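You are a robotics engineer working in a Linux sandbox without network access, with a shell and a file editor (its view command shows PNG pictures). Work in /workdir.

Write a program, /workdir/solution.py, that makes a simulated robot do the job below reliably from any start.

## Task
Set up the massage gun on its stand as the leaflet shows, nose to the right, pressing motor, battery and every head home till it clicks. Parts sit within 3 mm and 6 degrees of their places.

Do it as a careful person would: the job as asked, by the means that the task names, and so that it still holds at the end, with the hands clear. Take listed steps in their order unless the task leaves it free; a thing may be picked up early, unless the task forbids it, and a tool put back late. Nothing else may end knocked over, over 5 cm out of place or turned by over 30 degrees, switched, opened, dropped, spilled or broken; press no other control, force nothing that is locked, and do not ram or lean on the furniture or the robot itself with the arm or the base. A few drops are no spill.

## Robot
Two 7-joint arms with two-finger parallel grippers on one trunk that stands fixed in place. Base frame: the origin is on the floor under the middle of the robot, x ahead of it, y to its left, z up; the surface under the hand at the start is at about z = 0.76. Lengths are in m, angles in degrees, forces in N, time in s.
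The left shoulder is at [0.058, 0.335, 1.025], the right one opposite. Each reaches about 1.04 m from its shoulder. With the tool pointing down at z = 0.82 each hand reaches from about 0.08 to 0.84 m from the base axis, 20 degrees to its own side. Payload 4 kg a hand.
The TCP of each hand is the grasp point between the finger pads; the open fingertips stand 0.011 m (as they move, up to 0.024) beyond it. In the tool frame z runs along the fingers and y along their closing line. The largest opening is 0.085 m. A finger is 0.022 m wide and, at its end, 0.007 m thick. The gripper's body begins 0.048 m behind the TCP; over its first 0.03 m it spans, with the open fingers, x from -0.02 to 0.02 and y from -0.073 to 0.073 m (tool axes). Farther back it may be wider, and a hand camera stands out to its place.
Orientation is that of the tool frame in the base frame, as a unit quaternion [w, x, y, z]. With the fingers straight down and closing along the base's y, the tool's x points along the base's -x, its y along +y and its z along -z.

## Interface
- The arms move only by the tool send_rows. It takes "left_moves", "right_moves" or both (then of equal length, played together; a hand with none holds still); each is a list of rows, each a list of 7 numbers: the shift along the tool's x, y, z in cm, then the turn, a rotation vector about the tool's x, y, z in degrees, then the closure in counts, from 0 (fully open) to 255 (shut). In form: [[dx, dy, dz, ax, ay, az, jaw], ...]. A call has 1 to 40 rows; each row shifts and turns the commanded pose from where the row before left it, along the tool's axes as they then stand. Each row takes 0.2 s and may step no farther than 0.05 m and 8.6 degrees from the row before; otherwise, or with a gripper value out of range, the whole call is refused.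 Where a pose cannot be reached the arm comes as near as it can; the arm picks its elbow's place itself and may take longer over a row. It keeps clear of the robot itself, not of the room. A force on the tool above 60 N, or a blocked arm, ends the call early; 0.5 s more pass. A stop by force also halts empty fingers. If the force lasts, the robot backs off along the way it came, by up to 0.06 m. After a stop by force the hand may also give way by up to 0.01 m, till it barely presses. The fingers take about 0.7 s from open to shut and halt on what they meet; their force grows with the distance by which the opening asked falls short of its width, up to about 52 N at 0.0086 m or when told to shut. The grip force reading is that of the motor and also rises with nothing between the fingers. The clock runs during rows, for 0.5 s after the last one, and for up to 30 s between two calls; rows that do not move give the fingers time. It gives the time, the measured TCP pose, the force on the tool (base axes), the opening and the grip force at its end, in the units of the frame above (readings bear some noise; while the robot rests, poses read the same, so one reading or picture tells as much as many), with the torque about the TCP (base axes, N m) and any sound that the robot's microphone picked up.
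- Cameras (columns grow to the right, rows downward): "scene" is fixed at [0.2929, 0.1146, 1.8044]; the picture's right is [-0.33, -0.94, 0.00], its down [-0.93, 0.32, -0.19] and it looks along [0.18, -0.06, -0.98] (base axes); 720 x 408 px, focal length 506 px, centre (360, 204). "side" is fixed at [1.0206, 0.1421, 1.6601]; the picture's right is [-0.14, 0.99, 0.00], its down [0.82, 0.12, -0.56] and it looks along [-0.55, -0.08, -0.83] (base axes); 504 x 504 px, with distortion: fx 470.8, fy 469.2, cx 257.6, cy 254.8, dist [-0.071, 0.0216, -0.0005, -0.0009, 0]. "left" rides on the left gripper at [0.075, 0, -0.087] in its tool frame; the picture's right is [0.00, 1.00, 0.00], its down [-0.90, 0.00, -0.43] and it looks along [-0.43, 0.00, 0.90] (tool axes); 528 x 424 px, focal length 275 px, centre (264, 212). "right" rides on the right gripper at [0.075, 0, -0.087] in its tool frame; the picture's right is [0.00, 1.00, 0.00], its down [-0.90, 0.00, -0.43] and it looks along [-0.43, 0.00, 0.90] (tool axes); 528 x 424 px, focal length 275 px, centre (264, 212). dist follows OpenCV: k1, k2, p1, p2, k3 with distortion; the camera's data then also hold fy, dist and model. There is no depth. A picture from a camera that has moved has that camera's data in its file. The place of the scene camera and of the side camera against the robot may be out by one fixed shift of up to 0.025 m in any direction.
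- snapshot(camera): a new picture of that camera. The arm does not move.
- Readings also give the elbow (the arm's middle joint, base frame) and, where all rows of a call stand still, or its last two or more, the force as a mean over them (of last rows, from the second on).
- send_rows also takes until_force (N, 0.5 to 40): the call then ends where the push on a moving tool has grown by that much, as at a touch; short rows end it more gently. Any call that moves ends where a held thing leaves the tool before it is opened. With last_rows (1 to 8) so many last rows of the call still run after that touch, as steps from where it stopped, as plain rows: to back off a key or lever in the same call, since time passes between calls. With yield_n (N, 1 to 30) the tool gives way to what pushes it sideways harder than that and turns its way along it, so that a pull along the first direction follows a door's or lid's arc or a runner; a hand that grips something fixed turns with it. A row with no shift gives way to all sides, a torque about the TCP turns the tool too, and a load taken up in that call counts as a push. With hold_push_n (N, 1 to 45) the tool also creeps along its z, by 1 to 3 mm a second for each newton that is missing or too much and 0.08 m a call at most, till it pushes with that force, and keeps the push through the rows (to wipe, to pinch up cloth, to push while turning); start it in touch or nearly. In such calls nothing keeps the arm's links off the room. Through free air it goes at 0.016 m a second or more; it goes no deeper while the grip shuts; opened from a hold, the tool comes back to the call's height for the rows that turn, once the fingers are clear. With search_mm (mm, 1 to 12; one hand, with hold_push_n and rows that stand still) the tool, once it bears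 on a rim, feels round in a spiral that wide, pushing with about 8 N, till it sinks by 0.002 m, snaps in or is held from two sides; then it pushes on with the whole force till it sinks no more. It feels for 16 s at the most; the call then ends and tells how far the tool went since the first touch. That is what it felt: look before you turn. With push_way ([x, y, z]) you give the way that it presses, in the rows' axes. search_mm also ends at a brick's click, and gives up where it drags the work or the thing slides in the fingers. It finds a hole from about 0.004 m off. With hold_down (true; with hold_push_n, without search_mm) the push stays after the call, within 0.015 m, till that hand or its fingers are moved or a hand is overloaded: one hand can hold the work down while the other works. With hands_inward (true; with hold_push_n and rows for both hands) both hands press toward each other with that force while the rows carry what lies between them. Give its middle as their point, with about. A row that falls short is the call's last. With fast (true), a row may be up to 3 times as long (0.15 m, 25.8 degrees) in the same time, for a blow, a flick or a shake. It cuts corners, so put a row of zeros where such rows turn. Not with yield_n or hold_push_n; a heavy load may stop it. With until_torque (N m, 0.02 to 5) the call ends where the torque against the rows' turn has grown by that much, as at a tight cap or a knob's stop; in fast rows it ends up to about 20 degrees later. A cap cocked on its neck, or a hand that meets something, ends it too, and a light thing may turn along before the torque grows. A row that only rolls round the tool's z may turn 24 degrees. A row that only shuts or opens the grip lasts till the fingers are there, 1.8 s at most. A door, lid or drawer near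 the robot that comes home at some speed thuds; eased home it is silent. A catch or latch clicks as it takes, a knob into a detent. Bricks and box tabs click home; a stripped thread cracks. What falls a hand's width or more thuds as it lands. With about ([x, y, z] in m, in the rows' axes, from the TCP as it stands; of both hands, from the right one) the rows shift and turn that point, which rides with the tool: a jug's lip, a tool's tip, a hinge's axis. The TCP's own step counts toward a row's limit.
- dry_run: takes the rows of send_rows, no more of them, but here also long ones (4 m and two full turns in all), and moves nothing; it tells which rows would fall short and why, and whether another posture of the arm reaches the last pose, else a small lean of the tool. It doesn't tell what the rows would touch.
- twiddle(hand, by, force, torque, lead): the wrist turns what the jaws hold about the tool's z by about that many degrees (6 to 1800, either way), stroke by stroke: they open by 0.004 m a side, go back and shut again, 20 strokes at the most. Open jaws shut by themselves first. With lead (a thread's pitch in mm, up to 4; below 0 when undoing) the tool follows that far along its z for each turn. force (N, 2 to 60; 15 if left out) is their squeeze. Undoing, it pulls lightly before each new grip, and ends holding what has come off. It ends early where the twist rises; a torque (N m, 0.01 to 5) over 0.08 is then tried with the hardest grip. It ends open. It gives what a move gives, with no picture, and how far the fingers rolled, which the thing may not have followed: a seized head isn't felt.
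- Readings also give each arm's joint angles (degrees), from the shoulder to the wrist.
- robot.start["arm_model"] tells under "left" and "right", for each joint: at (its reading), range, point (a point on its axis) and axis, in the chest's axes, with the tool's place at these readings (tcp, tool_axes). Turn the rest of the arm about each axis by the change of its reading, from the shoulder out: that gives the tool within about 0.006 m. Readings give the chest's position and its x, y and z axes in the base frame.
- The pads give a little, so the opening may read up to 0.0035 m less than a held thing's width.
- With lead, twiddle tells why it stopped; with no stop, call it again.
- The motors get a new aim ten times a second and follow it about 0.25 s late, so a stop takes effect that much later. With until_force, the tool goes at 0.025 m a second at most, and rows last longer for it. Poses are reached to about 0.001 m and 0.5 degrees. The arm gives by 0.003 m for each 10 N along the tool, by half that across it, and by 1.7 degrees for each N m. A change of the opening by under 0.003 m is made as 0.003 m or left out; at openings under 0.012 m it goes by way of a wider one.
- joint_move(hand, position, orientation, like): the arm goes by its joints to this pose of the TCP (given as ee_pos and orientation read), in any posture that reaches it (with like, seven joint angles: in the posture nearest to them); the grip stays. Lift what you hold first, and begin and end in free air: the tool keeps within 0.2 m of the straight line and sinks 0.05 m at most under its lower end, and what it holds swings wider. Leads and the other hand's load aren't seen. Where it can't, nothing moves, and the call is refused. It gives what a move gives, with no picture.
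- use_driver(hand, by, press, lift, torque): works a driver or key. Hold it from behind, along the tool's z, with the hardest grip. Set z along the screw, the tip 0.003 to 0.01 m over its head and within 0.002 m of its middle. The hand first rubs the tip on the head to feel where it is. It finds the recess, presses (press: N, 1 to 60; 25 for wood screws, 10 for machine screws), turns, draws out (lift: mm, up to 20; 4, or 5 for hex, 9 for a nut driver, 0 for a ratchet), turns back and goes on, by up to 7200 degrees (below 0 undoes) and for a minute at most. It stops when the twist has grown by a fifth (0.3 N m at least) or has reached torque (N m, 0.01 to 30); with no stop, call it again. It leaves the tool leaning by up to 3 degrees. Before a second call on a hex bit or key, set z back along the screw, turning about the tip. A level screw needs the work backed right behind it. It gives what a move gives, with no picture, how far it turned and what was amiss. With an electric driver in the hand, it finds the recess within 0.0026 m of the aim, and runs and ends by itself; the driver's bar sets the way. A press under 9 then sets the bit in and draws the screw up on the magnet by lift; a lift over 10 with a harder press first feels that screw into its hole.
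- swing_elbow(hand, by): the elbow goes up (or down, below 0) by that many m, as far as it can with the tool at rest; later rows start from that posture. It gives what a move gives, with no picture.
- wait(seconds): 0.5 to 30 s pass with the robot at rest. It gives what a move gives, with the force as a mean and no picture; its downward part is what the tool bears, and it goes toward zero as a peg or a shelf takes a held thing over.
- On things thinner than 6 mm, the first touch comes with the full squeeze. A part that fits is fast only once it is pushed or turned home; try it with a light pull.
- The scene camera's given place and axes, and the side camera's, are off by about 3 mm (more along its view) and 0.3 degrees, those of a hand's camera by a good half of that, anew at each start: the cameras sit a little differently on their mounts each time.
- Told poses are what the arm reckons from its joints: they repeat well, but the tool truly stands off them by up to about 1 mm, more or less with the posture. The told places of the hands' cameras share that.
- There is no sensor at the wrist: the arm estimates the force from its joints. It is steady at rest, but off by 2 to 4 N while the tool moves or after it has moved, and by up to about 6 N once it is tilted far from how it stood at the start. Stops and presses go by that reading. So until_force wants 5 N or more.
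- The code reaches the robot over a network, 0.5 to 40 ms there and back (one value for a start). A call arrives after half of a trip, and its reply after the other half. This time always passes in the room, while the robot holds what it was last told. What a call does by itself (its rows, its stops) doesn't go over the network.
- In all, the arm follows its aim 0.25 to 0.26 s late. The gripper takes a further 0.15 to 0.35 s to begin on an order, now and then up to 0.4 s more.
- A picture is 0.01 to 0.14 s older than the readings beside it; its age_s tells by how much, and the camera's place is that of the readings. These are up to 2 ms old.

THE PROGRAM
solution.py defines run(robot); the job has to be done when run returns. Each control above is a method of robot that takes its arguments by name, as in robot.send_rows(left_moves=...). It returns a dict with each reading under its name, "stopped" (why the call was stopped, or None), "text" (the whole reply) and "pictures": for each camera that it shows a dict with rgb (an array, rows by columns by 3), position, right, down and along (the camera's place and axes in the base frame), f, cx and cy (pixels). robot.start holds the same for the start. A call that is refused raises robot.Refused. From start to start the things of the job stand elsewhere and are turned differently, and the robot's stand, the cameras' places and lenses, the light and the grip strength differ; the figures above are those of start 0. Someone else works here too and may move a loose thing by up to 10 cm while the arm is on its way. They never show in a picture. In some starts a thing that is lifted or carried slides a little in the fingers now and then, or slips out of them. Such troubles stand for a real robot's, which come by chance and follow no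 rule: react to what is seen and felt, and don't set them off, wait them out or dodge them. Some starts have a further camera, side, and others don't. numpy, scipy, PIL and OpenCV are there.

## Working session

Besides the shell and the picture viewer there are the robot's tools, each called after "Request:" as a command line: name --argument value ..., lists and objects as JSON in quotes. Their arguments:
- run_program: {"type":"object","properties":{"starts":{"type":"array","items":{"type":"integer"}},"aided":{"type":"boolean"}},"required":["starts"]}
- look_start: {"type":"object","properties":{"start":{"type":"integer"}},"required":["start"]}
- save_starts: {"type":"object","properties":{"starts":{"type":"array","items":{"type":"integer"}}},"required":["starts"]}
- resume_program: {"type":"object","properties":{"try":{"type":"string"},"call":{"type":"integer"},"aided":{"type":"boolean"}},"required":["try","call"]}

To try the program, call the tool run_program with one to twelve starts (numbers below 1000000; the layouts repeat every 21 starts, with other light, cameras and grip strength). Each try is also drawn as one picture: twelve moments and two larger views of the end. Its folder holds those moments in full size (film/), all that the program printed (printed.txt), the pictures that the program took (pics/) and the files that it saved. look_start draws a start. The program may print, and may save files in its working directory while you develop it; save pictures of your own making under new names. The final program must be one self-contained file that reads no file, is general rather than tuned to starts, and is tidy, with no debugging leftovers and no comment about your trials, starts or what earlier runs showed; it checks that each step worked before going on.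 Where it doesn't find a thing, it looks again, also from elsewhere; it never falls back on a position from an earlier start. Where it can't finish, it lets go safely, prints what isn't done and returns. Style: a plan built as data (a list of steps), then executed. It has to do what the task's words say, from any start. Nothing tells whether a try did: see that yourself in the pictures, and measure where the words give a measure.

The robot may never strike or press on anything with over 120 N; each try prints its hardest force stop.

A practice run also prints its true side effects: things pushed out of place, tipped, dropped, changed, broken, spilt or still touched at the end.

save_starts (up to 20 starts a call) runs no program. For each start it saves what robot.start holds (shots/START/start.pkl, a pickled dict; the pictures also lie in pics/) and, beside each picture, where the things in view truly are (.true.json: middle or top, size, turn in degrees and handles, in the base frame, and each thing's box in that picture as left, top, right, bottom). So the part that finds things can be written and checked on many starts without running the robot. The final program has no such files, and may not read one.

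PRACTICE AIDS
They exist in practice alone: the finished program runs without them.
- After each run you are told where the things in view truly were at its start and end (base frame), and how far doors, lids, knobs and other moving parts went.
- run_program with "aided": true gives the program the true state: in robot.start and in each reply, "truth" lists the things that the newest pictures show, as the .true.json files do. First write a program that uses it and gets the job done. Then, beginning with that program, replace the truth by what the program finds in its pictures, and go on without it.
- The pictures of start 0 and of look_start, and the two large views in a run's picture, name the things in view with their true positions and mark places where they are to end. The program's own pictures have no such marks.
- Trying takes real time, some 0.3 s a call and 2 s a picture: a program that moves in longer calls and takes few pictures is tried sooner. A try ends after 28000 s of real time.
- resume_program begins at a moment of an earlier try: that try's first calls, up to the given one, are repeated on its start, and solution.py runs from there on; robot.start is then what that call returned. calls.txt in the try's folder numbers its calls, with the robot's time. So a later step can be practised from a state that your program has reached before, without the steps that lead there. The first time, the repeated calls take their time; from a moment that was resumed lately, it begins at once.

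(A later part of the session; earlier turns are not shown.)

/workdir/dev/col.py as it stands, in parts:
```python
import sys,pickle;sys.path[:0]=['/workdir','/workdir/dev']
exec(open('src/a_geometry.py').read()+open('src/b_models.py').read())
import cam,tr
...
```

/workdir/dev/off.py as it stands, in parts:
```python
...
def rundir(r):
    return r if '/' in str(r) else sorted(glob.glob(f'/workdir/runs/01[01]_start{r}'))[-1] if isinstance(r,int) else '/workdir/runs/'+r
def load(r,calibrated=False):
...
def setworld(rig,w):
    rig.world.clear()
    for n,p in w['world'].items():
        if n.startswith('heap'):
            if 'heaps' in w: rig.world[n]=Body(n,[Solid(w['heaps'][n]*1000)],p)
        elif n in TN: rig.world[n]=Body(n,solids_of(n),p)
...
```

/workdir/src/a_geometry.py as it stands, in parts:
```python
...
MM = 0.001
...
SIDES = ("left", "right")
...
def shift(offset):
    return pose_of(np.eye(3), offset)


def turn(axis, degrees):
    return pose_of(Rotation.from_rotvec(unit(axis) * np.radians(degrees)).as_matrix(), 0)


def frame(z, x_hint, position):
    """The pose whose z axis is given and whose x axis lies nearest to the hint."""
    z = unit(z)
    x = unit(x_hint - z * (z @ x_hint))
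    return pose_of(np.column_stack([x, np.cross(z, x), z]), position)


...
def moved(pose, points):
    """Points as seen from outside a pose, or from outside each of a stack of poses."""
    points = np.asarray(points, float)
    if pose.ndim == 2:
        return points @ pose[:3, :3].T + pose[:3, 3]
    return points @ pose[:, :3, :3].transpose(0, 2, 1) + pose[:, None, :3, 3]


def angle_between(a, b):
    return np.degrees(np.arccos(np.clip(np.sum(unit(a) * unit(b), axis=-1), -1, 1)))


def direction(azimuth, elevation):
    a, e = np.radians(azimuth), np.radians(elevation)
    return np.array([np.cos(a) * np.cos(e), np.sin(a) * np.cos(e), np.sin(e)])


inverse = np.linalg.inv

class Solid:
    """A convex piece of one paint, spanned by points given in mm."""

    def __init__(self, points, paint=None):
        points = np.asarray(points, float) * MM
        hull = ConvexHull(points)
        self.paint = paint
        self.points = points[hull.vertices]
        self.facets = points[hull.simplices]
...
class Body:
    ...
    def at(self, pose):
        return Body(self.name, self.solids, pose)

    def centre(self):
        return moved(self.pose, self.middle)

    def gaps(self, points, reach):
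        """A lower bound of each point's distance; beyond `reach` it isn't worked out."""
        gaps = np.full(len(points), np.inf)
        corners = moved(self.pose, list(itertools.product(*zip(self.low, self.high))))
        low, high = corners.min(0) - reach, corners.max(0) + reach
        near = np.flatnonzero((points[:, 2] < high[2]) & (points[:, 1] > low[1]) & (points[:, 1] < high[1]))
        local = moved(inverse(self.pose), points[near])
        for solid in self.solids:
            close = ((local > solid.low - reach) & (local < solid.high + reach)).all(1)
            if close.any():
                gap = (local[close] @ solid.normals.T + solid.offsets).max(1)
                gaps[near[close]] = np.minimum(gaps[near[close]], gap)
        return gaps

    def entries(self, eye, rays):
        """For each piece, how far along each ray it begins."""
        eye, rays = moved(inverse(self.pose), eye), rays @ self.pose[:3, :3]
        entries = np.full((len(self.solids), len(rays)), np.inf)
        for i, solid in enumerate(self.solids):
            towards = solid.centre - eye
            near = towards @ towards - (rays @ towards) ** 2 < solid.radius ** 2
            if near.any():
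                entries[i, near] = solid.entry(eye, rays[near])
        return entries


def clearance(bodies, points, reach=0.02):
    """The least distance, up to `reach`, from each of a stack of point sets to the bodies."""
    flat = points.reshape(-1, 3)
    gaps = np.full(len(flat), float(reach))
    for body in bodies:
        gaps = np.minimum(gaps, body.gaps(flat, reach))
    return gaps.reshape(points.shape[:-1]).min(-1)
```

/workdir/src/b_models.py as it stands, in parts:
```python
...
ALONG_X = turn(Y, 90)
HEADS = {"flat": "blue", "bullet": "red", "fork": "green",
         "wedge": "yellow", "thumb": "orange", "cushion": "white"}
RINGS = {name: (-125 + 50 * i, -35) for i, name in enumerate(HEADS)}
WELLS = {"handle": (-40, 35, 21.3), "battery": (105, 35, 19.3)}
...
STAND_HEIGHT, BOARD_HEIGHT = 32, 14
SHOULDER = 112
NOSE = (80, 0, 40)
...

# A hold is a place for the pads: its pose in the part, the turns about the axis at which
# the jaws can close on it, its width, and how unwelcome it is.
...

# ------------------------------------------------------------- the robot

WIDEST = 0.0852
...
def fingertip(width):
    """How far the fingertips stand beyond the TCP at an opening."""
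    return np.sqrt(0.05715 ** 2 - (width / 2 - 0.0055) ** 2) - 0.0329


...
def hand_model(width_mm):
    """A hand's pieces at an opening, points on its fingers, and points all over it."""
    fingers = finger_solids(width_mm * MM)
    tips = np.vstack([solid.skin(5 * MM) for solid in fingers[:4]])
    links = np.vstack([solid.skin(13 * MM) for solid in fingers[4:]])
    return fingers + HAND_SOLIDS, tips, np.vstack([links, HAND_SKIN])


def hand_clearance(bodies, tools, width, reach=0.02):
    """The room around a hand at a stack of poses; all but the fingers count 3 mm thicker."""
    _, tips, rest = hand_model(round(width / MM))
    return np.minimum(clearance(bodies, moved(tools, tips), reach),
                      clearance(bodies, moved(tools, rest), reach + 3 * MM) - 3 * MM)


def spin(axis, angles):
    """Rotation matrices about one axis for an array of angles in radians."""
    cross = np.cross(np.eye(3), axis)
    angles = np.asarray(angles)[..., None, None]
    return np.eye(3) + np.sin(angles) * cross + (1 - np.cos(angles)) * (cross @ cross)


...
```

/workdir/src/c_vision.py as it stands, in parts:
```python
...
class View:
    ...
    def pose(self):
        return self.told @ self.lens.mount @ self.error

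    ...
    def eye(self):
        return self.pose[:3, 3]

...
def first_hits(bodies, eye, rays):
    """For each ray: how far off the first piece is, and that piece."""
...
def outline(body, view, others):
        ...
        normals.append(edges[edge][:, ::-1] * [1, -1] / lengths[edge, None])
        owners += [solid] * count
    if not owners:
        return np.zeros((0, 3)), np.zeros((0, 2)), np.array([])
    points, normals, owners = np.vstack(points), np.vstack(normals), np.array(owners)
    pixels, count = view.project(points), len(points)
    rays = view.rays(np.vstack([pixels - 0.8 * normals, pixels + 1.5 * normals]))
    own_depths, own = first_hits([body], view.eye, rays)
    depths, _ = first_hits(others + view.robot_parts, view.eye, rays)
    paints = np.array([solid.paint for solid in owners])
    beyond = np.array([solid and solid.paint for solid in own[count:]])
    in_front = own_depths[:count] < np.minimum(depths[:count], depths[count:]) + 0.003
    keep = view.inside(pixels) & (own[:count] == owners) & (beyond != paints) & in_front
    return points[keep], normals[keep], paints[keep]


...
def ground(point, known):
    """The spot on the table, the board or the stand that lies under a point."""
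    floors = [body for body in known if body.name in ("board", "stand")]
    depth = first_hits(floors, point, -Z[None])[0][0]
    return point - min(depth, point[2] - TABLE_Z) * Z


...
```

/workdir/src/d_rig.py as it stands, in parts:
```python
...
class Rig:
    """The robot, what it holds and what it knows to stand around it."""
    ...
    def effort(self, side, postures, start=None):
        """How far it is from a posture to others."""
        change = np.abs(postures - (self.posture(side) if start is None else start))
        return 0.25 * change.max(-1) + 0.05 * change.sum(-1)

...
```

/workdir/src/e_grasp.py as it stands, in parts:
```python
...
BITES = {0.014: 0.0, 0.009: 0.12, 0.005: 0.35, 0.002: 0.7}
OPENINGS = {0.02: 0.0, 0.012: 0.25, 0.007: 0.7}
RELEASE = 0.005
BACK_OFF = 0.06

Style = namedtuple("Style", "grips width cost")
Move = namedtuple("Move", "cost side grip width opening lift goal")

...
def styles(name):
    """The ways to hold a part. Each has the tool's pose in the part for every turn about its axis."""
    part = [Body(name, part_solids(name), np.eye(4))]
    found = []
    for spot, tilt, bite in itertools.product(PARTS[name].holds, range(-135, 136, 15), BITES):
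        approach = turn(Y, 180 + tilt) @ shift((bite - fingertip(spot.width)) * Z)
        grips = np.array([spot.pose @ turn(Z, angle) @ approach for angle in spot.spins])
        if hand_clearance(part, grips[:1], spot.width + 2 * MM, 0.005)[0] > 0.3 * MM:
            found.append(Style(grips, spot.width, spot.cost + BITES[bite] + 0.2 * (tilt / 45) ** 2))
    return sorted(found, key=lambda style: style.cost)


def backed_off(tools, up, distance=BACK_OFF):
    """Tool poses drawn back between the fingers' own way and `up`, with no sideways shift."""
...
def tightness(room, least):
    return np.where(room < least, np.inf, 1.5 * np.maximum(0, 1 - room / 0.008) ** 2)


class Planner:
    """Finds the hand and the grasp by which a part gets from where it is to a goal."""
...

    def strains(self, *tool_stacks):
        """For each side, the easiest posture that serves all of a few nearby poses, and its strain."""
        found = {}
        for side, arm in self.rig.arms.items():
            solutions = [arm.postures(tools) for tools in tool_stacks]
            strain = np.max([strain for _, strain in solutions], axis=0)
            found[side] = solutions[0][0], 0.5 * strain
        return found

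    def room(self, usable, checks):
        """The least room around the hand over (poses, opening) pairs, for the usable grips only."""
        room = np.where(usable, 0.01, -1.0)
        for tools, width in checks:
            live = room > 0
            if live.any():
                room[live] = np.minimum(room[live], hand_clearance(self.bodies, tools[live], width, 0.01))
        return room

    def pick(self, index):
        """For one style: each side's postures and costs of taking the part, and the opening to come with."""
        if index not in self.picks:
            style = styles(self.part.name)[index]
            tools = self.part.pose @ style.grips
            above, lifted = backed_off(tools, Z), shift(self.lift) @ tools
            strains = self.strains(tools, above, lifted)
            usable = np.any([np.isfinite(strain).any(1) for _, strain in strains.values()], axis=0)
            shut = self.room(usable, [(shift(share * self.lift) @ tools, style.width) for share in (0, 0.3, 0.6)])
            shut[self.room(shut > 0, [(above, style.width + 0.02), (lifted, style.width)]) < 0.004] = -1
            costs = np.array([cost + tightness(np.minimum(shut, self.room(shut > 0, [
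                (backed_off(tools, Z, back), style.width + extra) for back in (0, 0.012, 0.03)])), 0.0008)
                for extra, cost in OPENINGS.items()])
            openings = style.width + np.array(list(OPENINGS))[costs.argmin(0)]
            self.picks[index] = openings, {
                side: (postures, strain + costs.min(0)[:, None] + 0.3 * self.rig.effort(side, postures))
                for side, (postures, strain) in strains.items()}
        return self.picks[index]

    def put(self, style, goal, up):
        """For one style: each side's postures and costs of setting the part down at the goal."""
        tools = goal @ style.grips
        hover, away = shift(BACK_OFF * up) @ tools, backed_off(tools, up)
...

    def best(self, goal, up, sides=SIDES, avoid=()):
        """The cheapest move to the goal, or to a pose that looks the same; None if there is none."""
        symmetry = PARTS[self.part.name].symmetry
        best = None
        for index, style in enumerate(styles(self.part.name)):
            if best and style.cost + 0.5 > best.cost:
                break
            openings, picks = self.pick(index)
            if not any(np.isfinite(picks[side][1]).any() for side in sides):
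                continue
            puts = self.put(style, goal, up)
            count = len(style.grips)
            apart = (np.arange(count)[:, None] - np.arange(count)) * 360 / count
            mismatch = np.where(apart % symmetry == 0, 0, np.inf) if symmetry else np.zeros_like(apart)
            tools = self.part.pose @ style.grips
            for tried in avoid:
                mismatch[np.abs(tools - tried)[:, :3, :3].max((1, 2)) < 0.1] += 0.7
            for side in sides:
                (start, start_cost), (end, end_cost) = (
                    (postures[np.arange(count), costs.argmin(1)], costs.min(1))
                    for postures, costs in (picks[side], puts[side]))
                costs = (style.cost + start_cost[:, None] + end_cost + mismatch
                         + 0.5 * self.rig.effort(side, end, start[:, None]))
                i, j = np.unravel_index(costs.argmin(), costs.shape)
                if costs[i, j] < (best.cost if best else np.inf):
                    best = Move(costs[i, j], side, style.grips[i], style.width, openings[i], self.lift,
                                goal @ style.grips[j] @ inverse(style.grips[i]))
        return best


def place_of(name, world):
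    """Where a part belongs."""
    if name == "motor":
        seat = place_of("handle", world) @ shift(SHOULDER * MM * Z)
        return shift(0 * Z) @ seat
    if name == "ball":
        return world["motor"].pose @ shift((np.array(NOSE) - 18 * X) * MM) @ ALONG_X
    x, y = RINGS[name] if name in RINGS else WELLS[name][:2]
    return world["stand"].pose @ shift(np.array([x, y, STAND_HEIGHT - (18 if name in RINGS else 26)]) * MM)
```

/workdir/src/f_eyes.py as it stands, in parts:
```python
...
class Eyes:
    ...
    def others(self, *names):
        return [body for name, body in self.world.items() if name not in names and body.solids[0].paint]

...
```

View /workdir/v/a.png

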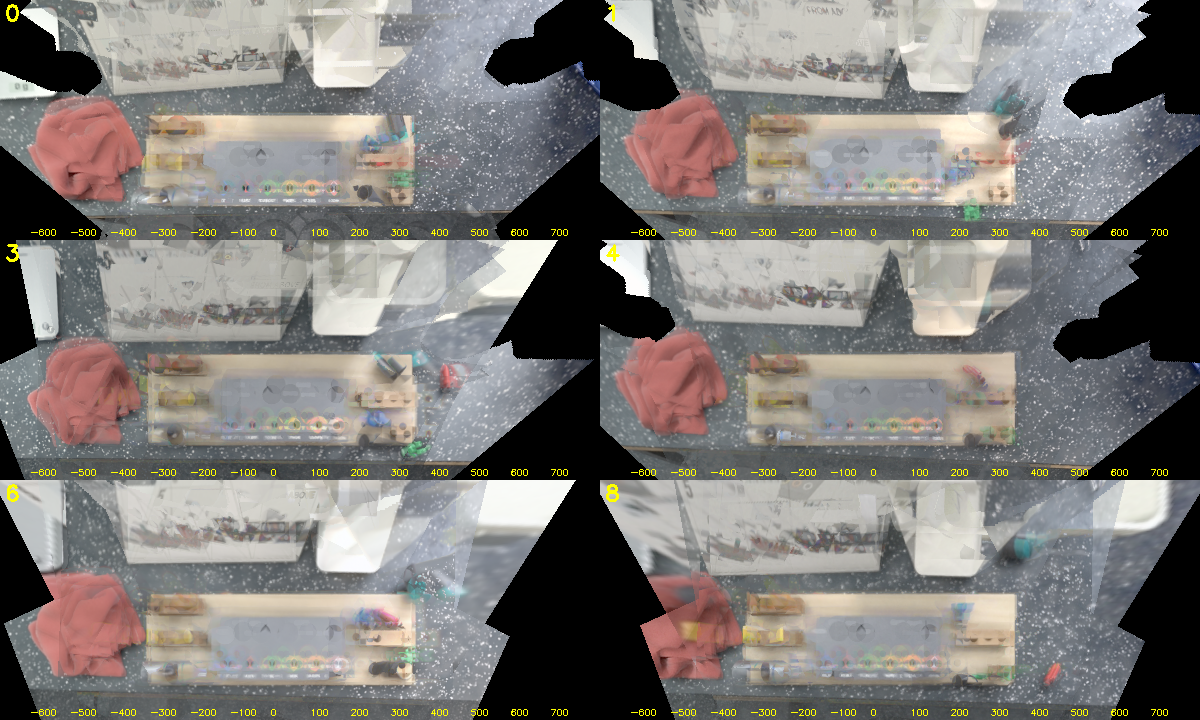

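```bash
cd /workdir; python3 - <<'E'
s=open('src/b_models.py').read()
a=s.index("# A hold is a place");b=s.index("# ------------------------------------------------------------- the robot")
s=s[:a]+'''# A hold is a place for the pads: its pose in the part, the turns about the part's axis and the
# tilts about the closing line at which the jaws can close on it, its width, and how unwelcome it is.
Hold = namedtuple("Hold", "pose spins tilts width cost")
ANY_WAY, WIDE_WAY, THIN_WAY = tuple(range(0, 360, 15)), (90, 270), (0, 180)


def hold(height, spins, width, cost=0.0, roll=0, tilts=range(-135, 136, 15)):
    return Hold(shift(height * MM * Z) @ turn(X, roll), spins, tilts, width * MM, cost)


def by_ends(length, cost=0.6, spins=ANY_WAY, tilts=(0,)):
    return [hold(length / 2, spins, length, cost, roll, tilts) for roll in (90, -90)]


# paint, patch: what marks a part out and where; symmetry: the turn about its axis after which it
# looks the same (0 if it is round); rests: how it lies when it has fallen over.
Kind = namedtuple("Kind", "paint patch symmetry rests holds")
NECK = [hold(27, ANY_WAY, 24, 0.5), hold(21, ANY_WAY, 24, 0.6), hold(6, ANY_WAY, 16, 1.0)]
PARTS = {
    "battery": Kind("teal", (0, 0, 61), 0, [turn(X, 90)],
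                    [hold(56, ANY_WAY, 37.8), hold(44, ANY_WAY, 37.8), hold(30, ANY_WAY, 37.8),
                     hold(14, ANY_WAY, 37.8, 0.4), *by_ends(71.6)]),
    "handle": Kind("silver", (0, 0, 121), 0, [turn(X, 90)],
                   [hold(96, ANY_WAY, 41.6), hold(75, ANY_WAY, 41.6), hold(40, ANY_WAY, 41.6, 0.3)]),
    "motor": Kind("silver", (5, 0, 45), 360, [turn(X, 102), turn(X, -102)],
                  [hold(40, THIN_WAY, 52, abs(roll) / 80, roll) for roll in (0, 15, -15, 30, -30, 60, -60, 90, -90)]),
    "ball": Kind("black", (0, 0, 53), 0, [turn(X, 73)], [hold(53, ANY_WAY, 45.6), *NECK]),
    "flat": Kind("blue", (0, 0, 44), 0, [turn(X, 75)], [hold(48, ANY_WAY, 37.8), *NECK, *by_ends(55.8)]),
    "bullet": Kind("red", (0, 0, 44), 0, [turn(X, 92)],
                   [hold(46, ANY_WAY, 22), hold(40, ANY_WAY, 24, 0.2), hold(52, ANY_WAY, 22, 0.3),
                    *NECK, *by_ends(73.8, 0.9)]),
    "fork": Kind("green", (0, 0, 42), 180, [turn(X, 100), turn(X, 76)],
                 [hold(50, WIDE_WAY, 35.6), hold(42, WIDE_WAY, 35.6, 0.1), hold(60, WIDE_WAY, 35, 0.2),
                  hold(46, THIN_WAY, 17.6, 0.4), *NECK, *by_ends(70.6, 1.0, THIN_WAY, (0, 15, -15))]),
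    "wedge": Kind("yellow", (0, 0, 44), 180, [turn(X, 103)],
                  [hold(48, WIDE_WAY, 34), hold(56, WIDE_WAY, 34, 0.1), hold(31, THIN_WAY, 24, 0.6), *NECK]),
    "thumb": Kind("orange", (0, 0, 44), 180, [turn(X, 93)],
                  [hold(50, WIDE_WAY, 28), hold(50, THIN_WAY, 21.3), *NECK, *by_ends(68, 0.9)]),
    "cushion": Kind("white", (0, 0, 48), 0, [turn(X, 90)], [hold(47, ANY_WAY, 36), *NECK, *by_ends(61)]),
}
# What each part goes into or onto, and how deep in mm.
SOCKETS = {"battery": ("stand", 26), "handle": ("stand", 26), "motor": ("handle", 12), "ball": ("motor", 18),
           **{name: ("stand", 18) for name in HEADS}}


def place_of(name, world):
    """The pose in which a part belongs."""
    host, depth = world[SOCKETS[name][0]].pose, SOCKETS[name][1]
    if name == "motor":
        return frame(host[:3, 2], world["stand"].pose[:3, 0], moved(host, SHOULDER * MM * Z))
    if name == "ball":
        return host @ shift((np.array(NOSE) - depth * X) * MM) @ ALONG_X
    x, y = RINGS[name] if name in RINGS else WELLS[name][:2]
    return host @ shift(np.array([x, y, STAND_HEIGHT - depth]) * MM)


def nearest_alike(goal, part):
    """Of the poses that look the same as the goal, the one nearest to the part's."""
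    symmetry = PARTS[part.name].symmetry
    if not symmetry:
        return frame(goal[:3, 2], part.pose[:3, 0], goal[:3, 3])
    return max((goal @ turn(Z, angle) for angle in range(0, 360, symmetry)),
               key=lambda pose: pose[:3, 0] @ part.pose[:3, 0])


'''+s[b:]
open('src/b_models.py','w').write(s)

s=open('src/c_vision.py').read()
s=s.replace("depths, _ = first_hits(others + view.robot_parts, view.eye, rays)","depths, _ = first_hits([b for b in others + view.robot_parts if b.name != body.name], view.eye, rays)")
open('src/c_vision.py','w').write(s)

s=open('src/e_grasp.py').read()
a=s.index("def place_of(");s=s[:a].rstrip('\n')+'\n'
s=s.replace('Move = namedtuple("Move", "cost side grip width opening lift goal")','Move = namedtuple("Move", "cost name side grip width opening lift goal")')
s=s.replace('''    for spot, tilt, bite in itertools.product(PARTS[name].holds, range(-135, 136, 15), BITES):
        approach = turn(Y, 180 + tilt) @ shift((bite - fingertip(spot.width)) * Z)
        grips = np.array([spot.pose @ turn(Z, angle) @ approach for angle in spot.spins])
        if hand_clearance(part, grips[:1], spot.width + 2 * MM, 0.005)[0] > 0.3 * MM:
            found.append(Style(grips, spot.width, spot.cost + BITES[bite] + 0.2 * (tilt / 45) ** 2))
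''','''    for spot in PARTS[name].holds:
        for tilt, bite in itertools.product(spot.tilts, BITES):
            grip = spot.pose @ turn(Y, 180 + tilt) @ shift((bite - fingertip(spot.width)) * Z)
            grips = np.array([turn(Z, angle) @ grip for angle in spot.spins])
            if hand_clearance(part, grips[:1], spot.width + 2 * MM, 0.005)[0] > 0.3 * MM:
                found.append(Style(grips, spot.width, spot.cost + BITES[bite] + 0.2 * (min(abs(tilt), 90) / 55) ** 2))
''')
s=s.replace('''            shut[self.room(shut > 0, [(above, style.width + 0.02), (lifted, style.width)]) < 0.004] = -1
            costs = np.array([cost + tightness(np.minimum(shut, self.room(shut > 0, [
                (backed_off(tools, Z, back), style.width + extra) for back in (0, 0.012, 0.03)])), 0.0008)
                for extra, cost in OPENINGS.items()])
            openings = style.width + np.array(list(OPENINGS))[costs.argmin(0)]
''','''            openings = np.minimum(style.width + np.array(list(OPENINGS)), WIDEST)
            shut[self.room(shut > 0, [(above, openings[0]), (lifted, style.width)]) < 0.004] = -1
            costs = np.array([cost + tightness(np.minimum(shut, self.room(shut > 0, [
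                (backed_off(tools, Z, back), opening) for back in (0, 0.012, 0.03)])), 0.0008)
                for opening, cost in zip(openings, OPENINGS.values())])
            openings = openings[costs.argmin(0)]
''')
s=s.replace("best = Move(costs[i, j], side, style.grips[i], style.width, openings[i], self.lift,\n                                goal","best = Move(costs[i, j], self.part.name, side, style.grips[i], style.width, openings[i],\n                                self.lift, goal")
s+='''
    def can_pick(self):
        return any(np.isfinite(costs).any() for index in range(len(styles(self.part.name)))
                   for _, costs in self.pick(index)[1].values())

    def rests(self):
        """Poses in which the part can be left in the open, the handiest first."""
        name, board = self.part.name, self.rig.world["board"]
        floors = [body for body in self.bodies if body.name in ("board", "stand")]
        rim = np.array([0.04 * direction(azimuth, 0) for azimuth in range(0, 360, 45)])
        spots = []
        for u, v in itertools.product(range(-220, 500, 20), range(-60, 81, 20)):
            spot = ground(moved(board.pose, [u * MM, v * MM, 0.1]), floors)
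            room = clearance(self.bodies[1:], spot + np.array([[[0, 0, 0.02]]]) + rim + 0.1 * Z * np.arange(2)[:, None, None],
                             0.06)
            level = all(abs(ground(spot + offset + 0.1 * Z, floors)[2] - spot[2]) < MM for offset in rim)
            if level and spot[2] < board.pose[2, 3] + 0.02 and room.min() > 0:
                spots.append((np.linalg.norm(spot - self.part.centre()) - 6 * room.sum(), *spot))
        chosen = []
        for _, *spot in sorted(spots):
            if all(np.linalg.norm(np.subtract(spot, earlier)) > 0.1 for earlier in chosen):
                chosen.append(spot)
        upright = [np.eye(4)] if name in WELLS and self.part.pose[2, 2] > 0.9 else []
        lying = [turn(Z, heading + 90) @ PARTS[name].rests[0] for heading in (180, 225, 135, 270, 90)]
        for spot, attitude in itertools.product(chosen[:3], upright + lying):
            foot = [*moved(attitude, self.part.middle)[:2], moved(attitude, self.part.corners)[:, 2].min()]
            yield shift(np.subtract(spot, foot)) @ attitude

    def detour(self, sides, avoid):
        """The cheapest move to a rest in the open from which the part gets to its place."""
        best, feasible = None, 0
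        for rest in self.rests() if self.can_pick() else []:
            first = self.best(rest, Z, SIDES, avoid)
            if first is None or best and first.cost > best.cost:
                continue
            place = place_of(self.part.name, self.rig.world)
            second = Planner(self.rig, self.part.at(rest)).best(place, place[:3, 2], sides) if sides else first
            feasible += second is not None
            cost = first.cost + (second.cost if second else 10)
            if best is None or cost < best.cost:
                best = first._replace(cost=cost)
            if feasible == 3 or second and second.cost < 1.2:
                break
        return best


def cheapest(moves):
    return min((move for move in moves if move), key=lambda move: move.cost, default=None)


def next_move(rig, name, sides, loose, avoid):
    """What to move next to get a part to its place, and whether that move takes it there.

    It is the part itself if need be by way of a rest in the open, or a loose one that is in the way.
    """
    part, place = rig.world[name], place_of(name, rig.world)

    def options(planner):
        direct = planner.best(place, place[:3, 2], sides, avoid)
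        return direct, planner.detour(sides, avoid) if direct is None or direct.cost > EASY else None

    direct, detour = options(Planner(rig, part))
    move = cheapest([direct, detour and detour._replace(cost=detour.cost + 0.3)])
    if move is None or move.cost > HARD:
        for blocker in (rig.world[other_name] for other_name in loose if other_name != name):
            if np.linalg.norm(blocker.centre() - part.centre()) < 0.13:
                freed = cheapest(options(Planner(rig, part, [blocker.name])))
                aside = freed and Planner(rig, blocker).detour((), avoid)
                move = cheapest([move, aside and aside._replace(cost=aside.cost + freed.cost)])
    return move, move is not None and move is direct
'''
s=s.replace("BACK_OFF = 0.06\n","BACK_OFF = 0.06\nEASY, HARD = 2.7, 5.0\n")
open('src/e_grasp.py','w').write(s)
E
cat > dev/t10.py <<'E'
exec(open('/workdir/dev/off.py').read())
def describe(m,part):
    g=m.grip;t=part.pose@g;u=m.goal@g;c=g[:3,3]+g[:3,2]*fingertip(m.width)
    az=lambda v:np.degrees(np.arctan2(v[1],v[0]))
    return f"{m.side[0]}{m.cost:.1f} p{angle_between(-g[:3,2],Z):.0f} z{c[2]*1000:.0f} w{m.width*1000:.0f}+{(m.opening-m.width)*1000:.0f}"
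def world(s):
    L=pickle.load(open(rundir(s)+'/log.pkl','rb'))
    class R: start=L['start']
    rig=Rig(R);setworld(rig,pickle.load(open(f'/tmp/W{s}.pkl','rb')));return rig
ORDER=['battery','handle','motor','ball','fork','wedge','thumb','cushion','bullet','flat']
if __name__=='__main__':
  for s in map(int,sys.argv[1:]):
    rig=world(s);line=str(s);T0=time.time()
    if s in(10,11): rig.world['stand']=rig.world['stand'].at(rig.world['board'].pose@shift([0,-0.025,0.014]))
    for i,n in enumerate(ORDER):
        line+=f" | {n[:3]}";t=time.time()
        for k in range(4):
            m,final=next_move(rig,n,['right'] if n=='ball' else SIDES,ORDER[i:],())
            if m is None: line+=' NONE';break
            if not final or m.cost>1.3: line+=' '+('' if final else f'>{m.name[:3]} ')+describe(m,rig.world[m.name])+('' if final else f" @{(moved(inverse(rig.world['board'].pose),m.goal[:3,3])[:2]*1000).round()}")
            rig.world[m.name]=rig.world[m.name].at(m.goal)
            if final: break
        if time.time()-t>10: line+=f' T{time.time()-t:.0f}'
        rig.world[n]=rig.world[n].at(place_of(n,rig.world))
    print(line,f'{time.time()-T0:.0f}s',flush=True)
E
export OMP_NUM_THREADS=1 OPENBLAS_NUM_THREADS=1; python3 dev/t10.py 0 1 2 3 4 5 > /tmp/o1 2>&1 & python3 dev/t10.py 6 7 8 9 10 > /tmp/o2 2>&1; wait; cat /tmp/o1 /tmp/o2
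```

```text
0 | bat r1.5 p60 z39 w38+20 | han | mot | bal | for >for r5.4 p90 z35 w71+15 @[464. -15.] r1.9 p90 z50 w36+20 T86 | wed l2.0 p15 z25 w24+20 | thu | cus | bul | fla r3.0 p90 z48 w38+20 103s
1 | bat >han r0.9 p0 z82 w42+20 @[440.  60.] | han | mot | bal | for l1.7 p75 z41 w36+20 | wed l1.8 p15 z25 w24+20 | thu | cus | bul | fla r2.3 p75 z47 w38+20 20s
2 | bat r2.4 p60 z55 w38+20 | han | mot | bal | for >for r4.9 p105 z7 w16+20 @[465. -36.] r1.9 p90 z50 w36+20 T33 | wed l1.8 p15 z25 w24+20 | thu | cus | bul | fla 50s
3 | bat >bat r3.0 p90 z36 w72+14 @[480. -24.] T14 | han | mot | bal | for r2.2 p30 z58 w35+20 | wed l2.5 p30 z54 w34+20 | thu | cus | bul r2.0 p90 z46 w22+20 | fla r2.4 p90 z48 w38+20 34s
4 | bat >bat r3.7 p105 z31 w38+20 @[416. 106.] | han | mot | bal | for | wed l1.9 p15 z25 w24+20 | thu | cus | bul >bul r4.5 p90 z52 w22+20 @[467.  85.] r1.5 p75 z45 w22+20 T21 | fla 33s
5 | bat >bat r2.8 p90 z36 w72+14 @[440. 116.] T11 | han | mot | bal | for r4.8 p45 z26 w24+7 T28 | wed l1.9 p15 z25 w24+20 | thu | cus | bul | fla NONE 48s
6 | bat | han | mot | bal | for >for r5.3 p90 z35 w71+15 @[416. -15.] r2.0 p60 z41 w36+20 T70 | wed l2.5 p30 z54 w34+20 | thu | cus | bul >fla r5.4 p75 z46 w38+20 @[460.  59.] r2.6 p90 z46 w22+12 T27 | fla 108s
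7 | bat | han | mot | bal | for l1.8 p45 z59 w35+20 | wed l2.3 p15 z25 w24+20 | thu | cus | bul | fla 13s
8 | bat r3.6 p75 z55 w38+7 | han | mot | bal >bal l2.5 p45 z47 w46+20 @[-199.  -24.] | for | wed l2.2 p15 z25 w24+20 | thu l1.7 p30 z38 w28+20 | cus | bul r1.7 p75 z45 w22+20 | fla >fla r4.5 p75 z20 w24+20 @[441.  87.] 30s
9 | bat r1.6 p60 z41 w38+20 | han | mot | bal >bal l2.7 p45 z43 w46+20 @[-174.  -35.] r1.8 p60 z52 w46+20 T14 | for r1.7 p75 z49 w36+20 | wed l2.2 p15 z25 w24+20 | thu | cus | bul | fla l2.6 p75 z47 w38+12 38s
10 | bat >bat r4.0 p90 z36 w72+14 @[440. 116.] | han | mot | bal >bal l2.7 p45 z47 w46+20 @[-200.  -24.] r1.3 p15 z44 w46+12 T13 | for r4.3 p45 z26 w24+7 T22 | wed l2.2 p15 z25 w24+20 | thu l2.1 p15 z25 w24+20 | cus | bul >bul r3.8 p90 z37 w74+11 @[414. -14.] r1.4 p75 z45 w22+20 T24 | fla NONE 80s
```

```bash
cd /workdir; python3 - <<'E'
s=open('src/b_models.py').read()
s=s.replace('''def by_ends(length, cost=0.6, spins=ANY_WAY, tilts=(0,)):
    return [hold(length / 2, spins, length, cost, roll, tilts) for roll in (90, -90)]
''','''def by_faces(low, high, cost, spins=ANY_WAY, tilts=(0,), off_axis=0):
    """Holds in which the jaws close along the part's axis."""
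    holds = [hold((low + high) / 2, spins, high - low, cost, roll, tilts) for roll in (90, -90)]
    return [spot._replace(pose=spot.pose @ shift(off_axis * MM * Z)) for spot in holds]
''')
s=s.replace("by_ends(71.6)","by_faces(0, 71.6, 0.6)").replace("by_ends(73.8, 0.9)","by_faces(0, 73.8, 0.9)").replace("by_ends(70.6, 1.0,","by_faces(0, 70.6, 1.0,").replace("by_ends(68, 0.9)","by_faces(0, 68, 0.9)").replace("by_ends(61)","by_faces(0, 61, 0.6)")
s=s.replace('''[turn(X, 75)], [hold(48, ANY_WAY, 37.8), *NECK, *by_ends(55.8)]),''','''[turn(X, 75)],
                 [hold(48, ANY_WAY, 37.8), *NECK, *by_faces(0, 55.8, 0.6), *by_faces(35.6, 55.8, 1.2, off_axis=15.5)]),''')
open('src/b_models.py','w').write(s)
E
export OMP_NUM_THREADS=1 OPENBLAS_NUM_THREADS=1; python3 dev/t10.py 5 10 > /tmp/o1 2>&1 & python3 -m cProfile -s tottime dev/t10.py 0 2>&1 | head -22 | cut -c1-200; wait; cat /tmp/o1
```

```text
0 | bat r1.5 p60 z39 w38+20 | han | mot | bal | for >for r5.4 p90 z35 w71+15 @[464. -15.] r1.9 p90 z50 w36+20 T102 | wed l2.0 p15 z25 w24+20 | thu | cus | bul | fla r3.0 p90 z48 w38+20 122s
         114396452 function calls (114381374 primitive calls) in 122.558 seconds

   Ordered by: internal time

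   ncalls  tottime  percall  cumtime  percall filename:lineno(function)
  1040028   36.651    0.000   85.248    0.000 a_geometry.py:154(gaps)
 10789881   21.189    0.000   21.189    0.000 {method 'reduce' of 'numpy.ufunc' objects}
  2181777    8.844    0.000   10.520    0.000 a_geometry.py:63(moved)
    50790    6.879    0.000   25.731    0.001 b_models.py:249(postures)
  1050346    4.054    0.000    9.088    0.000 _linalg.py:557(inv)
   304757    3.464    0.000   10.766    0.000 numeric.py:1556(cross)
   203174    2.947    0.000   10.383    0.000 b_models.py:213(spin)
  1838430    2.585    0.000    4.060    0.000 numeric.py:1420(normalize_axis_tuple)
  5727920    2.202    0.000    2.202    0.000 {built-in method numpy.asarray}
   915883    1.802    0.000    6.621    0.000 numeric.py:1482(moveaxis)
    72874    1.763    0.000   87.406    0.001 a_geometry.py:180(clearance)
  1132192    1.456    0.000    2.220    0.000 numeric.py:324(full)
  4062239    1.314    0.000    5.481    0.000 {method 'any' of 'numpy.ndarray' objects}
  3811770    1.293    0.000   13.888    0.000 {method 'all' of 'numpy.ndarray' objects}
  1040028    1.065    0.000    3.966    0.000 numeric.py:680(flatnonzero)
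   304579    0.849    0.000    1.495    0.000 _linalg.py:2623(norm)
5 | bat >bat r2.8 p90 z36 w72+14 @[440. 116.] | han | mot | bal | for r4.8 p45 z26 w24+7 T25 | wed l1.9 p15 z25 w24+20 | thu | cus | bul | fla NONE 45s
10 | bat >bat r4.0 p90 z36 w72+14 @[440. 116.] | han | mot | bal >bal l2.7 p45 z47 w46+20 @[-200.  -24.] r1.3 p15 z44 w46+12 T11 | for r4.3 p45 z26 w24+7 T19 | wed l2.2 p15 z25 w24+20 | thu l2.1 p15 z25 w24+20 | cus | bul >bul r3.8 p90 z37 w74+11 @[414. -14.] r1.4 p75 z45 w22+20 T20 | fla >fla r3.7 p90 z46 w20+20 @[421.  59.] 72s
```

```bash
cd /workdir; python3 - <<'E'
s=open('src/a_geometry.py').read()
a=s.index("    def gaps(self");b=s.index("    def entries(self")
s=s[:a]+'''    @functools.cached_property
    def bounds(self):
        corners = moved(self.pose, list(itertools.product(*zip(self.low, self.high))))
        return corners.min(0), corners.max(0)

    def gaps(self, points, reach):
        """A lower bound of each point's distance; beyond `reach` it isn't worked out."""
        gaps = np.full(len(points), np.inf)
        near = np.flatnonzero(within(points, *self.bounds, reach))
        local = (points[near] - self.pose[:3, 3]) @ self.pose[:3, :3]
        for solid in self.solids if len(near) else []:
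            close = within(local, solid.low, solid.high, reach)
            if close.any():
                gap = (solid.normals @ local[close].T + solid.offsets[:, None]).max(0)
                gaps[near[close]] = np.minimum(gaps[near[close]], gap)
        return gaps

'''+s[b:]
s=s.replace('''class Solid:''','''def within(points, low, high, margin):
    """Which points lie in a box or less than a margin outside it."""
    x, y, z = (np.abs(points[:, i] - (low[i] + high[i]) / 2) < (high[i] - low[i]) / 2 + margin for i in range(3))
    return x & y & z


class Solid:''')
s=s.replace('''    for body in bodies:
        gaps = np.minimum(gaps, body.gaps(flat, reach))
''','''    low, high = np.array([(column.min() - reach, column.max() + reach) for column in flat.T]).T
    for body in bodies:
        if (body.bounds[0] < high).all() and (body.bounds[1] > low).all():
            gaps = np.minimum(gaps, body.gaps(flat, reach))
''')
open('src/a_geometry.py','w').write(s)
s=open('src/b_models.py').read()
s=s.replace("    cross = np.cross(np.eye(3), axis)\n","    cross = np.array([[0, -axis[2], axis[1]], [axis[2], 0, -axis[0]], [-axis[1], axis[0], 0]])\n")
open('src/b_models.py','w').write(s)
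s=open('src/e_grasp.py').read()
a=s.index("    def strains(self");b=s.index("    def best(self")
s=s[:a]+'''    def strains(self, *tool_stacks):
        """For each side: postures for the first poses, and the worst strain over all the nearby ones."""
        found = {}
        for side, arm in self.rig.arms.items():
            postures, strain = arm.postures(np.concatenate(tool_stacks))
            count = len(tool_stacks[0])
            found[side] = postures[:count], 0.5 * strain.reshape(len(tool_stacks), count, -1).max(0)
        return found

    def room(self, room, checks):
        """Brings each grip's room down to the least around the hand at (poses, opening) pairs."""
        room = np.array(room, float)
        for tools, width in checks:
            live = room > 0
            if live.any():
                room[live] = np.minimum(room[live], hand_clearance(self.bodies, tools[live], width, 0.01))
        return room

    def first_sieve(self, tools, width):
        """Full room for the poses that the fingers fit into and that don't point up, none for the others."""
        fits = tools[:, 2, 2] < 0.2
        if fits.any():
            fits[fits] = clearance(self.bodies, moved(tools[fits], hand_model(round(width / MM))[1][::4]), MM) > 0
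        return np.where(fits, 0.01, 0)

    def pick(self, index):
        """For one style: the openings to come with, and each side's postures and costs of taking the part."""
        if index not in self.picks:
            style = styles(self.part.name)[index]
            tools = self.part.pose @ style.grips
            above, lifted = backed_off(tools, Z), shift(self.lift) @ tools
            openings = np.minimum(style.width + np.array(list(OPENINGS)), WIDEST)
            shut = self.room(self.first_sieve(tools, style.width),
                             [(shift(share * self.lift) @ tools, style.width) for share in (0, 0.3, 0.6)])
            shut[self.room(0.01 * (shut > 0), [(above, openings[0]), (lifted, style.width)]) < 0.004] = 0
            costs = np.array([cost + tightness(self.room(shut, [
                (backed_off(tools, Z, back), opening) for back in (0, 0.012, 0.03)]), 0.0008)
                for opening, cost in zip(openings, OPENINGS.values())])
            strains = self.strains(tools, above, lifted) if np.isfinite(costs).any() else {}
            self.picks[index] = openings[costs.argmin(0)], {
                side: (postures, strain + costs.min(0)[:, None] + 0.3 * self.rig.effort(side, postures))
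                for side, (postures, strain) in strains.items() if np.isfinite(strain + costs.min(0)[:, None]).any()}
        return self.picks[index]

    def put(self, grips, width, goal, up):
        """For each side, the postures and costs of setting the part down at the goal with some grips."""
        tools = goal @ grips
        hover, away = shift(BACK_OFF * up) @ tools, backed_off(tools, up)
        loose = min(width + RELEASE, WIDEST)
        room = self.room(self.first_sieve(tools, width),
                         [(backed_off(tools, up, back), loose) for back in (0, 0.012, 0.03)]
                         + [(shift(rise * up) @ tools, width) for rise in (0.012, 0.03)])
        room[self.room(0.01 * (room > 0), [(hover, width), (away, loose)]) < 0.005] = 0
        strains = self.strains(hover, tools, away) if room.max() > 0 else {}
        return {side: (postures, strain + tightness(room, 0.0003)[:, None])
                for side, (postures, strain) in strains.items()}

'''+s[b:]
s=s.replace('''            if not any(np.isfinite(picks[side][1]).any() for side in sides):
                continue
            puts = self.put(style, goal, up)
''','''            able = [side for side in sides if side in picks]
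            puts = self.put(style.grips, style.width, goal, up) if able else {}
            if not puts:
                continue
''').replace('''            for side in sides:
                (start, start_cost)''','''            for side in able:
                (start, start_cost)''')
s=s.replace('''        return any(np.isfinite(costs).any() for index in range(len(styles(self.part.name)))
                   for _, costs in self.pick(index)[1].values())''','''        return any(self.pick(index)[1] for index in range(len(styles(self.part.name))))''')
open('src/e_grasp.py','w').write(s)
E
cat > /tmp/a.py <<'E'
exec(open('/workdir/dev/t10.py').read().split("if __name__")[0])
rig=world(5)
for n in ORDER[:-1]: rig.world[n]=rig.world[n].at(place_of(n,rig.world))
p=rig.world['flat'];P=Planner(rig,p);B=inverse(rig.world['board'].pose)
print((B@p.pose)[:3,2],(B@p.pose)[:3,3]*1000,P.lift)
for st in styles('flat'):
    if abs(st.width-0.0202)<1e-3:
        t=p.pose@st.grips;i=np.argsort(t[:,2,2])[:3]
        for b in P.bodies:
            c=[hand_clearance([b],T[i],w,0.01)*1000 for T,w in ((t,st.width),(t,st.width+0.007),(shift(P.lift)@t,st.width),(backed_off(t,Z),st.width+0.02))]
            if np.min(c)<9: print(b.name,*c)
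        print({h:v[1][i].min(1) for h,v in P.strains(t).items()},t[i,:3,2])
E
export OMP_NUM_THREADS=1 OPENBLAS_NUM_THREADS=1; python3 dev/t10.py 0 > /tmp/o1 2>&1 & python3 /tmp/a.py; wait; cat /tmp/o1
```

```text
[ 0.94 -0.21  0.27] [162.74  47.12  21.09] [0.03 0.   0.05]
box [-18.25  -5.62 -35.21] [-18.25  -5.62 -35.21] [  6.69  10.   -12.86] [  9.97  10.   -11.1 ]
ball [10. 10. 10.] [10. 10. 10.] [10. 10. 10.] [10.    0.32 10.  ]
{'left': array([inf, inf, inf]), 'right': array([0.38, 0.  ,  inf])} [[-0.18 -0.23 -0.96]
 [ 0.08 -0.29 -0.95]
 [-0.42 -0.16 -0.89]]
box [ -4.26  10.   -19.64] [ -4.26  10.   -19.64] [  7.3   10.   -12.86] [ 10.    10.   -11.33]
ball [ 9.65  5.26 10.  ] [ 9.65  5.26 10.  ] [10. 10. 10.] [10.    0.32 10.  ]
{'left': array([inf, inf, inf]), 'right': array([0.41, 0.  ,  inf])} [[-0.18 -0.23 -0.96]
 [ 0.08 -0.29 -0.95]
 [-0.42 -0.16 -0.89]]
0 | bat r1.5 p60 z39 w38+20 | han | mot | bal | for >for r5.4 p90 z35 w71+15 @[464. -15.] r1.9 p90 z50 w36+20 T10 | wed l2.0 p15 z25 w24+20 | thu | cus | bul | fla r3.0 p90 z48 w38+20 14s
```

```bash
cd /workdir; python3 - <<'E'
s=open('src/e_grasp.py').read()
s=s.replace('Move = namedtuple("Move", "cost name side grip width opening lift goal")','Move = namedtuple("Move", "cost name side grip width opening run_up lift goal")')
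s=s.replace('''"""For one style: the openings to come with, and each side's postures and costs of taking the part."""''','''"""For one style: the openings and run-ups to come with, and each side's postures and costs."""''')
s=s.replace('''            shut[self.room(0.01 * (shut > 0), [(above, openings[0]), (lifted, style.width)]) < 0.004] = 0
            costs = np.array([cost + tightness(''','''            shut[self.room(0.01 * (shut > 0), [(lifted, style.width)]) < 0.004] = 0
            cramped = self.room(0.01 * (shut > 0), [(above, openings[0])]) < 0.004
            near = self.room(0.01 * (shut > 0) * cramped, [(backed_off(tools, Z, SHORT_RUN_UP), openings[1])])
            shut[cramped & (near < 0.004)] = 0
            costs = np.array([cost + 0.8 * cramped + tightness(''')
s=s.replace("self.picks[index] = openings[costs.argmin(0)], {","self.picks[index] = (openings[costs.argmin(0)], np.where(cramped, SHORT_RUN_UP, BACK_OFF)), {")
s=s.replace("openings, picks = self.pick(index)","(openings, run_ups), picks = self.pick(index)")
s=s.replace("style.width, openings[i],\n                                self.lift, goal","style.width, openings[i],\n                                run_ups[i], self.lift, goal")
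s=s.replace("BACK_OFF = 0.06\n","BACK_OFF, SHORT_RUN_UP = 0.06, 0.035\n")
open('src/e_grasp.py','w').write(s)
E
export OMP_NUM_THREADS=1 OPENBLAS_NUM_THREADS=1; python3 dev/t10.py 0 1 2 3 4 5 > /tmp/o1 2>&1 & python3 dev/t10.py 6 7 8 9 10 > /tmp/o2 2>&1; wait; cat /tmp/o1 /tmp/o2 | sed -E 's/ \| (han|mot|bal|thu|cus|bul|fla|bat|for) \|/ |/g; s/ \| (han|mot|bal|thu|cus|bul|fla|bat|for) \|/ |/g; s/\| wed [^|]*//'
```

```text
0 | bat r1.5 p60 z39 w38+20 | for >for r5.4 p90 z35 w71+15 @[464. -15.] r1.9 p90 z50 w36+20 T11 | fla r3.0 p90 z48 w38+20 15s
1 | bat >han r0.9 p0 z82 w42+20 @[440.  60.] | for l1.7 p75 z41 w36+20 | fla r2.3 p75 z47 w38+20 3s
2 | bat r2.4 p60 z55 w38+20 | for >for r4.9 p105 z7 w16+20 @[465. -36.] r1.9 p90 z50 w36+20 | fla 7s
3 | bat >bat r3.0 p90 z36 w72+14 @[480. -24.] | for r2.2 p30 z58 w35+20 | bul r2.0 p90 z46 w22+20 | fla r2.4 p90 z48 w38+20 5s
4 | bat >bat r3.7 p105 z31 w38+20 @[416. 106.] | for | bul >bul r4.5 p90 z52 w22+20 @[467.  85.] r1.5 p75 z45 w22+20 | fla 5s
5 | bat >bat r2.8 p90 z36 w72+14 @[440. 116.] | for r4.8 p45 z26 w24+7 | fla >fla r4.6 p90 z46 w20+20 @[440.  67.] 8s
6 | bal | for >for r5.3 p90 z35 w71+15 @[416. -15.] r2.0 p60 z41 w36+20 T10 | bul >fla r5.4 p75 z46 w38+20 @[460.  59.] r2.6 p90 z46 w22+12 | fla 18s
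7 | bal | for l1.8 p45 z59 w35+20 | fla 2s
8 | bat r3.6 p75 z55 w38+7 | bal >bal l2.5 p45 z47 w46+20 @[-199.  -24.] | thu l1.7 p30 z38 w28+20 | bul r1.7 p75 z45 w22+20 | fla r3.8 p90 z46 w20+20 6s
9 | bat r1.6 p60 z41 w38+20 | bal >bal l2.7 p45 z43 w46+20 @[-174.  -35.] r1.8 p60 z52 w46+20 | for r1.7 p75 z49 w36+20 | fla l2.6 p75 z47 w38+12 6s
10 | bat >bat r4.0 p90 z36 w72+14 @[440. 116.] | bal >bal l2.7 p45 z47 w46+20 @[-200.  -24.] r1.3 p15 z44 w46+12 | for r4.3 p45 z26 w24+7 | thu l2.1 p15 z25 w24+20 | bul >bul r3.8 p90 z37 w74+11 @[414. -14.] r1.4 p75 z45 w22+20 | fla >fla r3.7 p90 z46 w20+20 @[421.  59.] 14s
```

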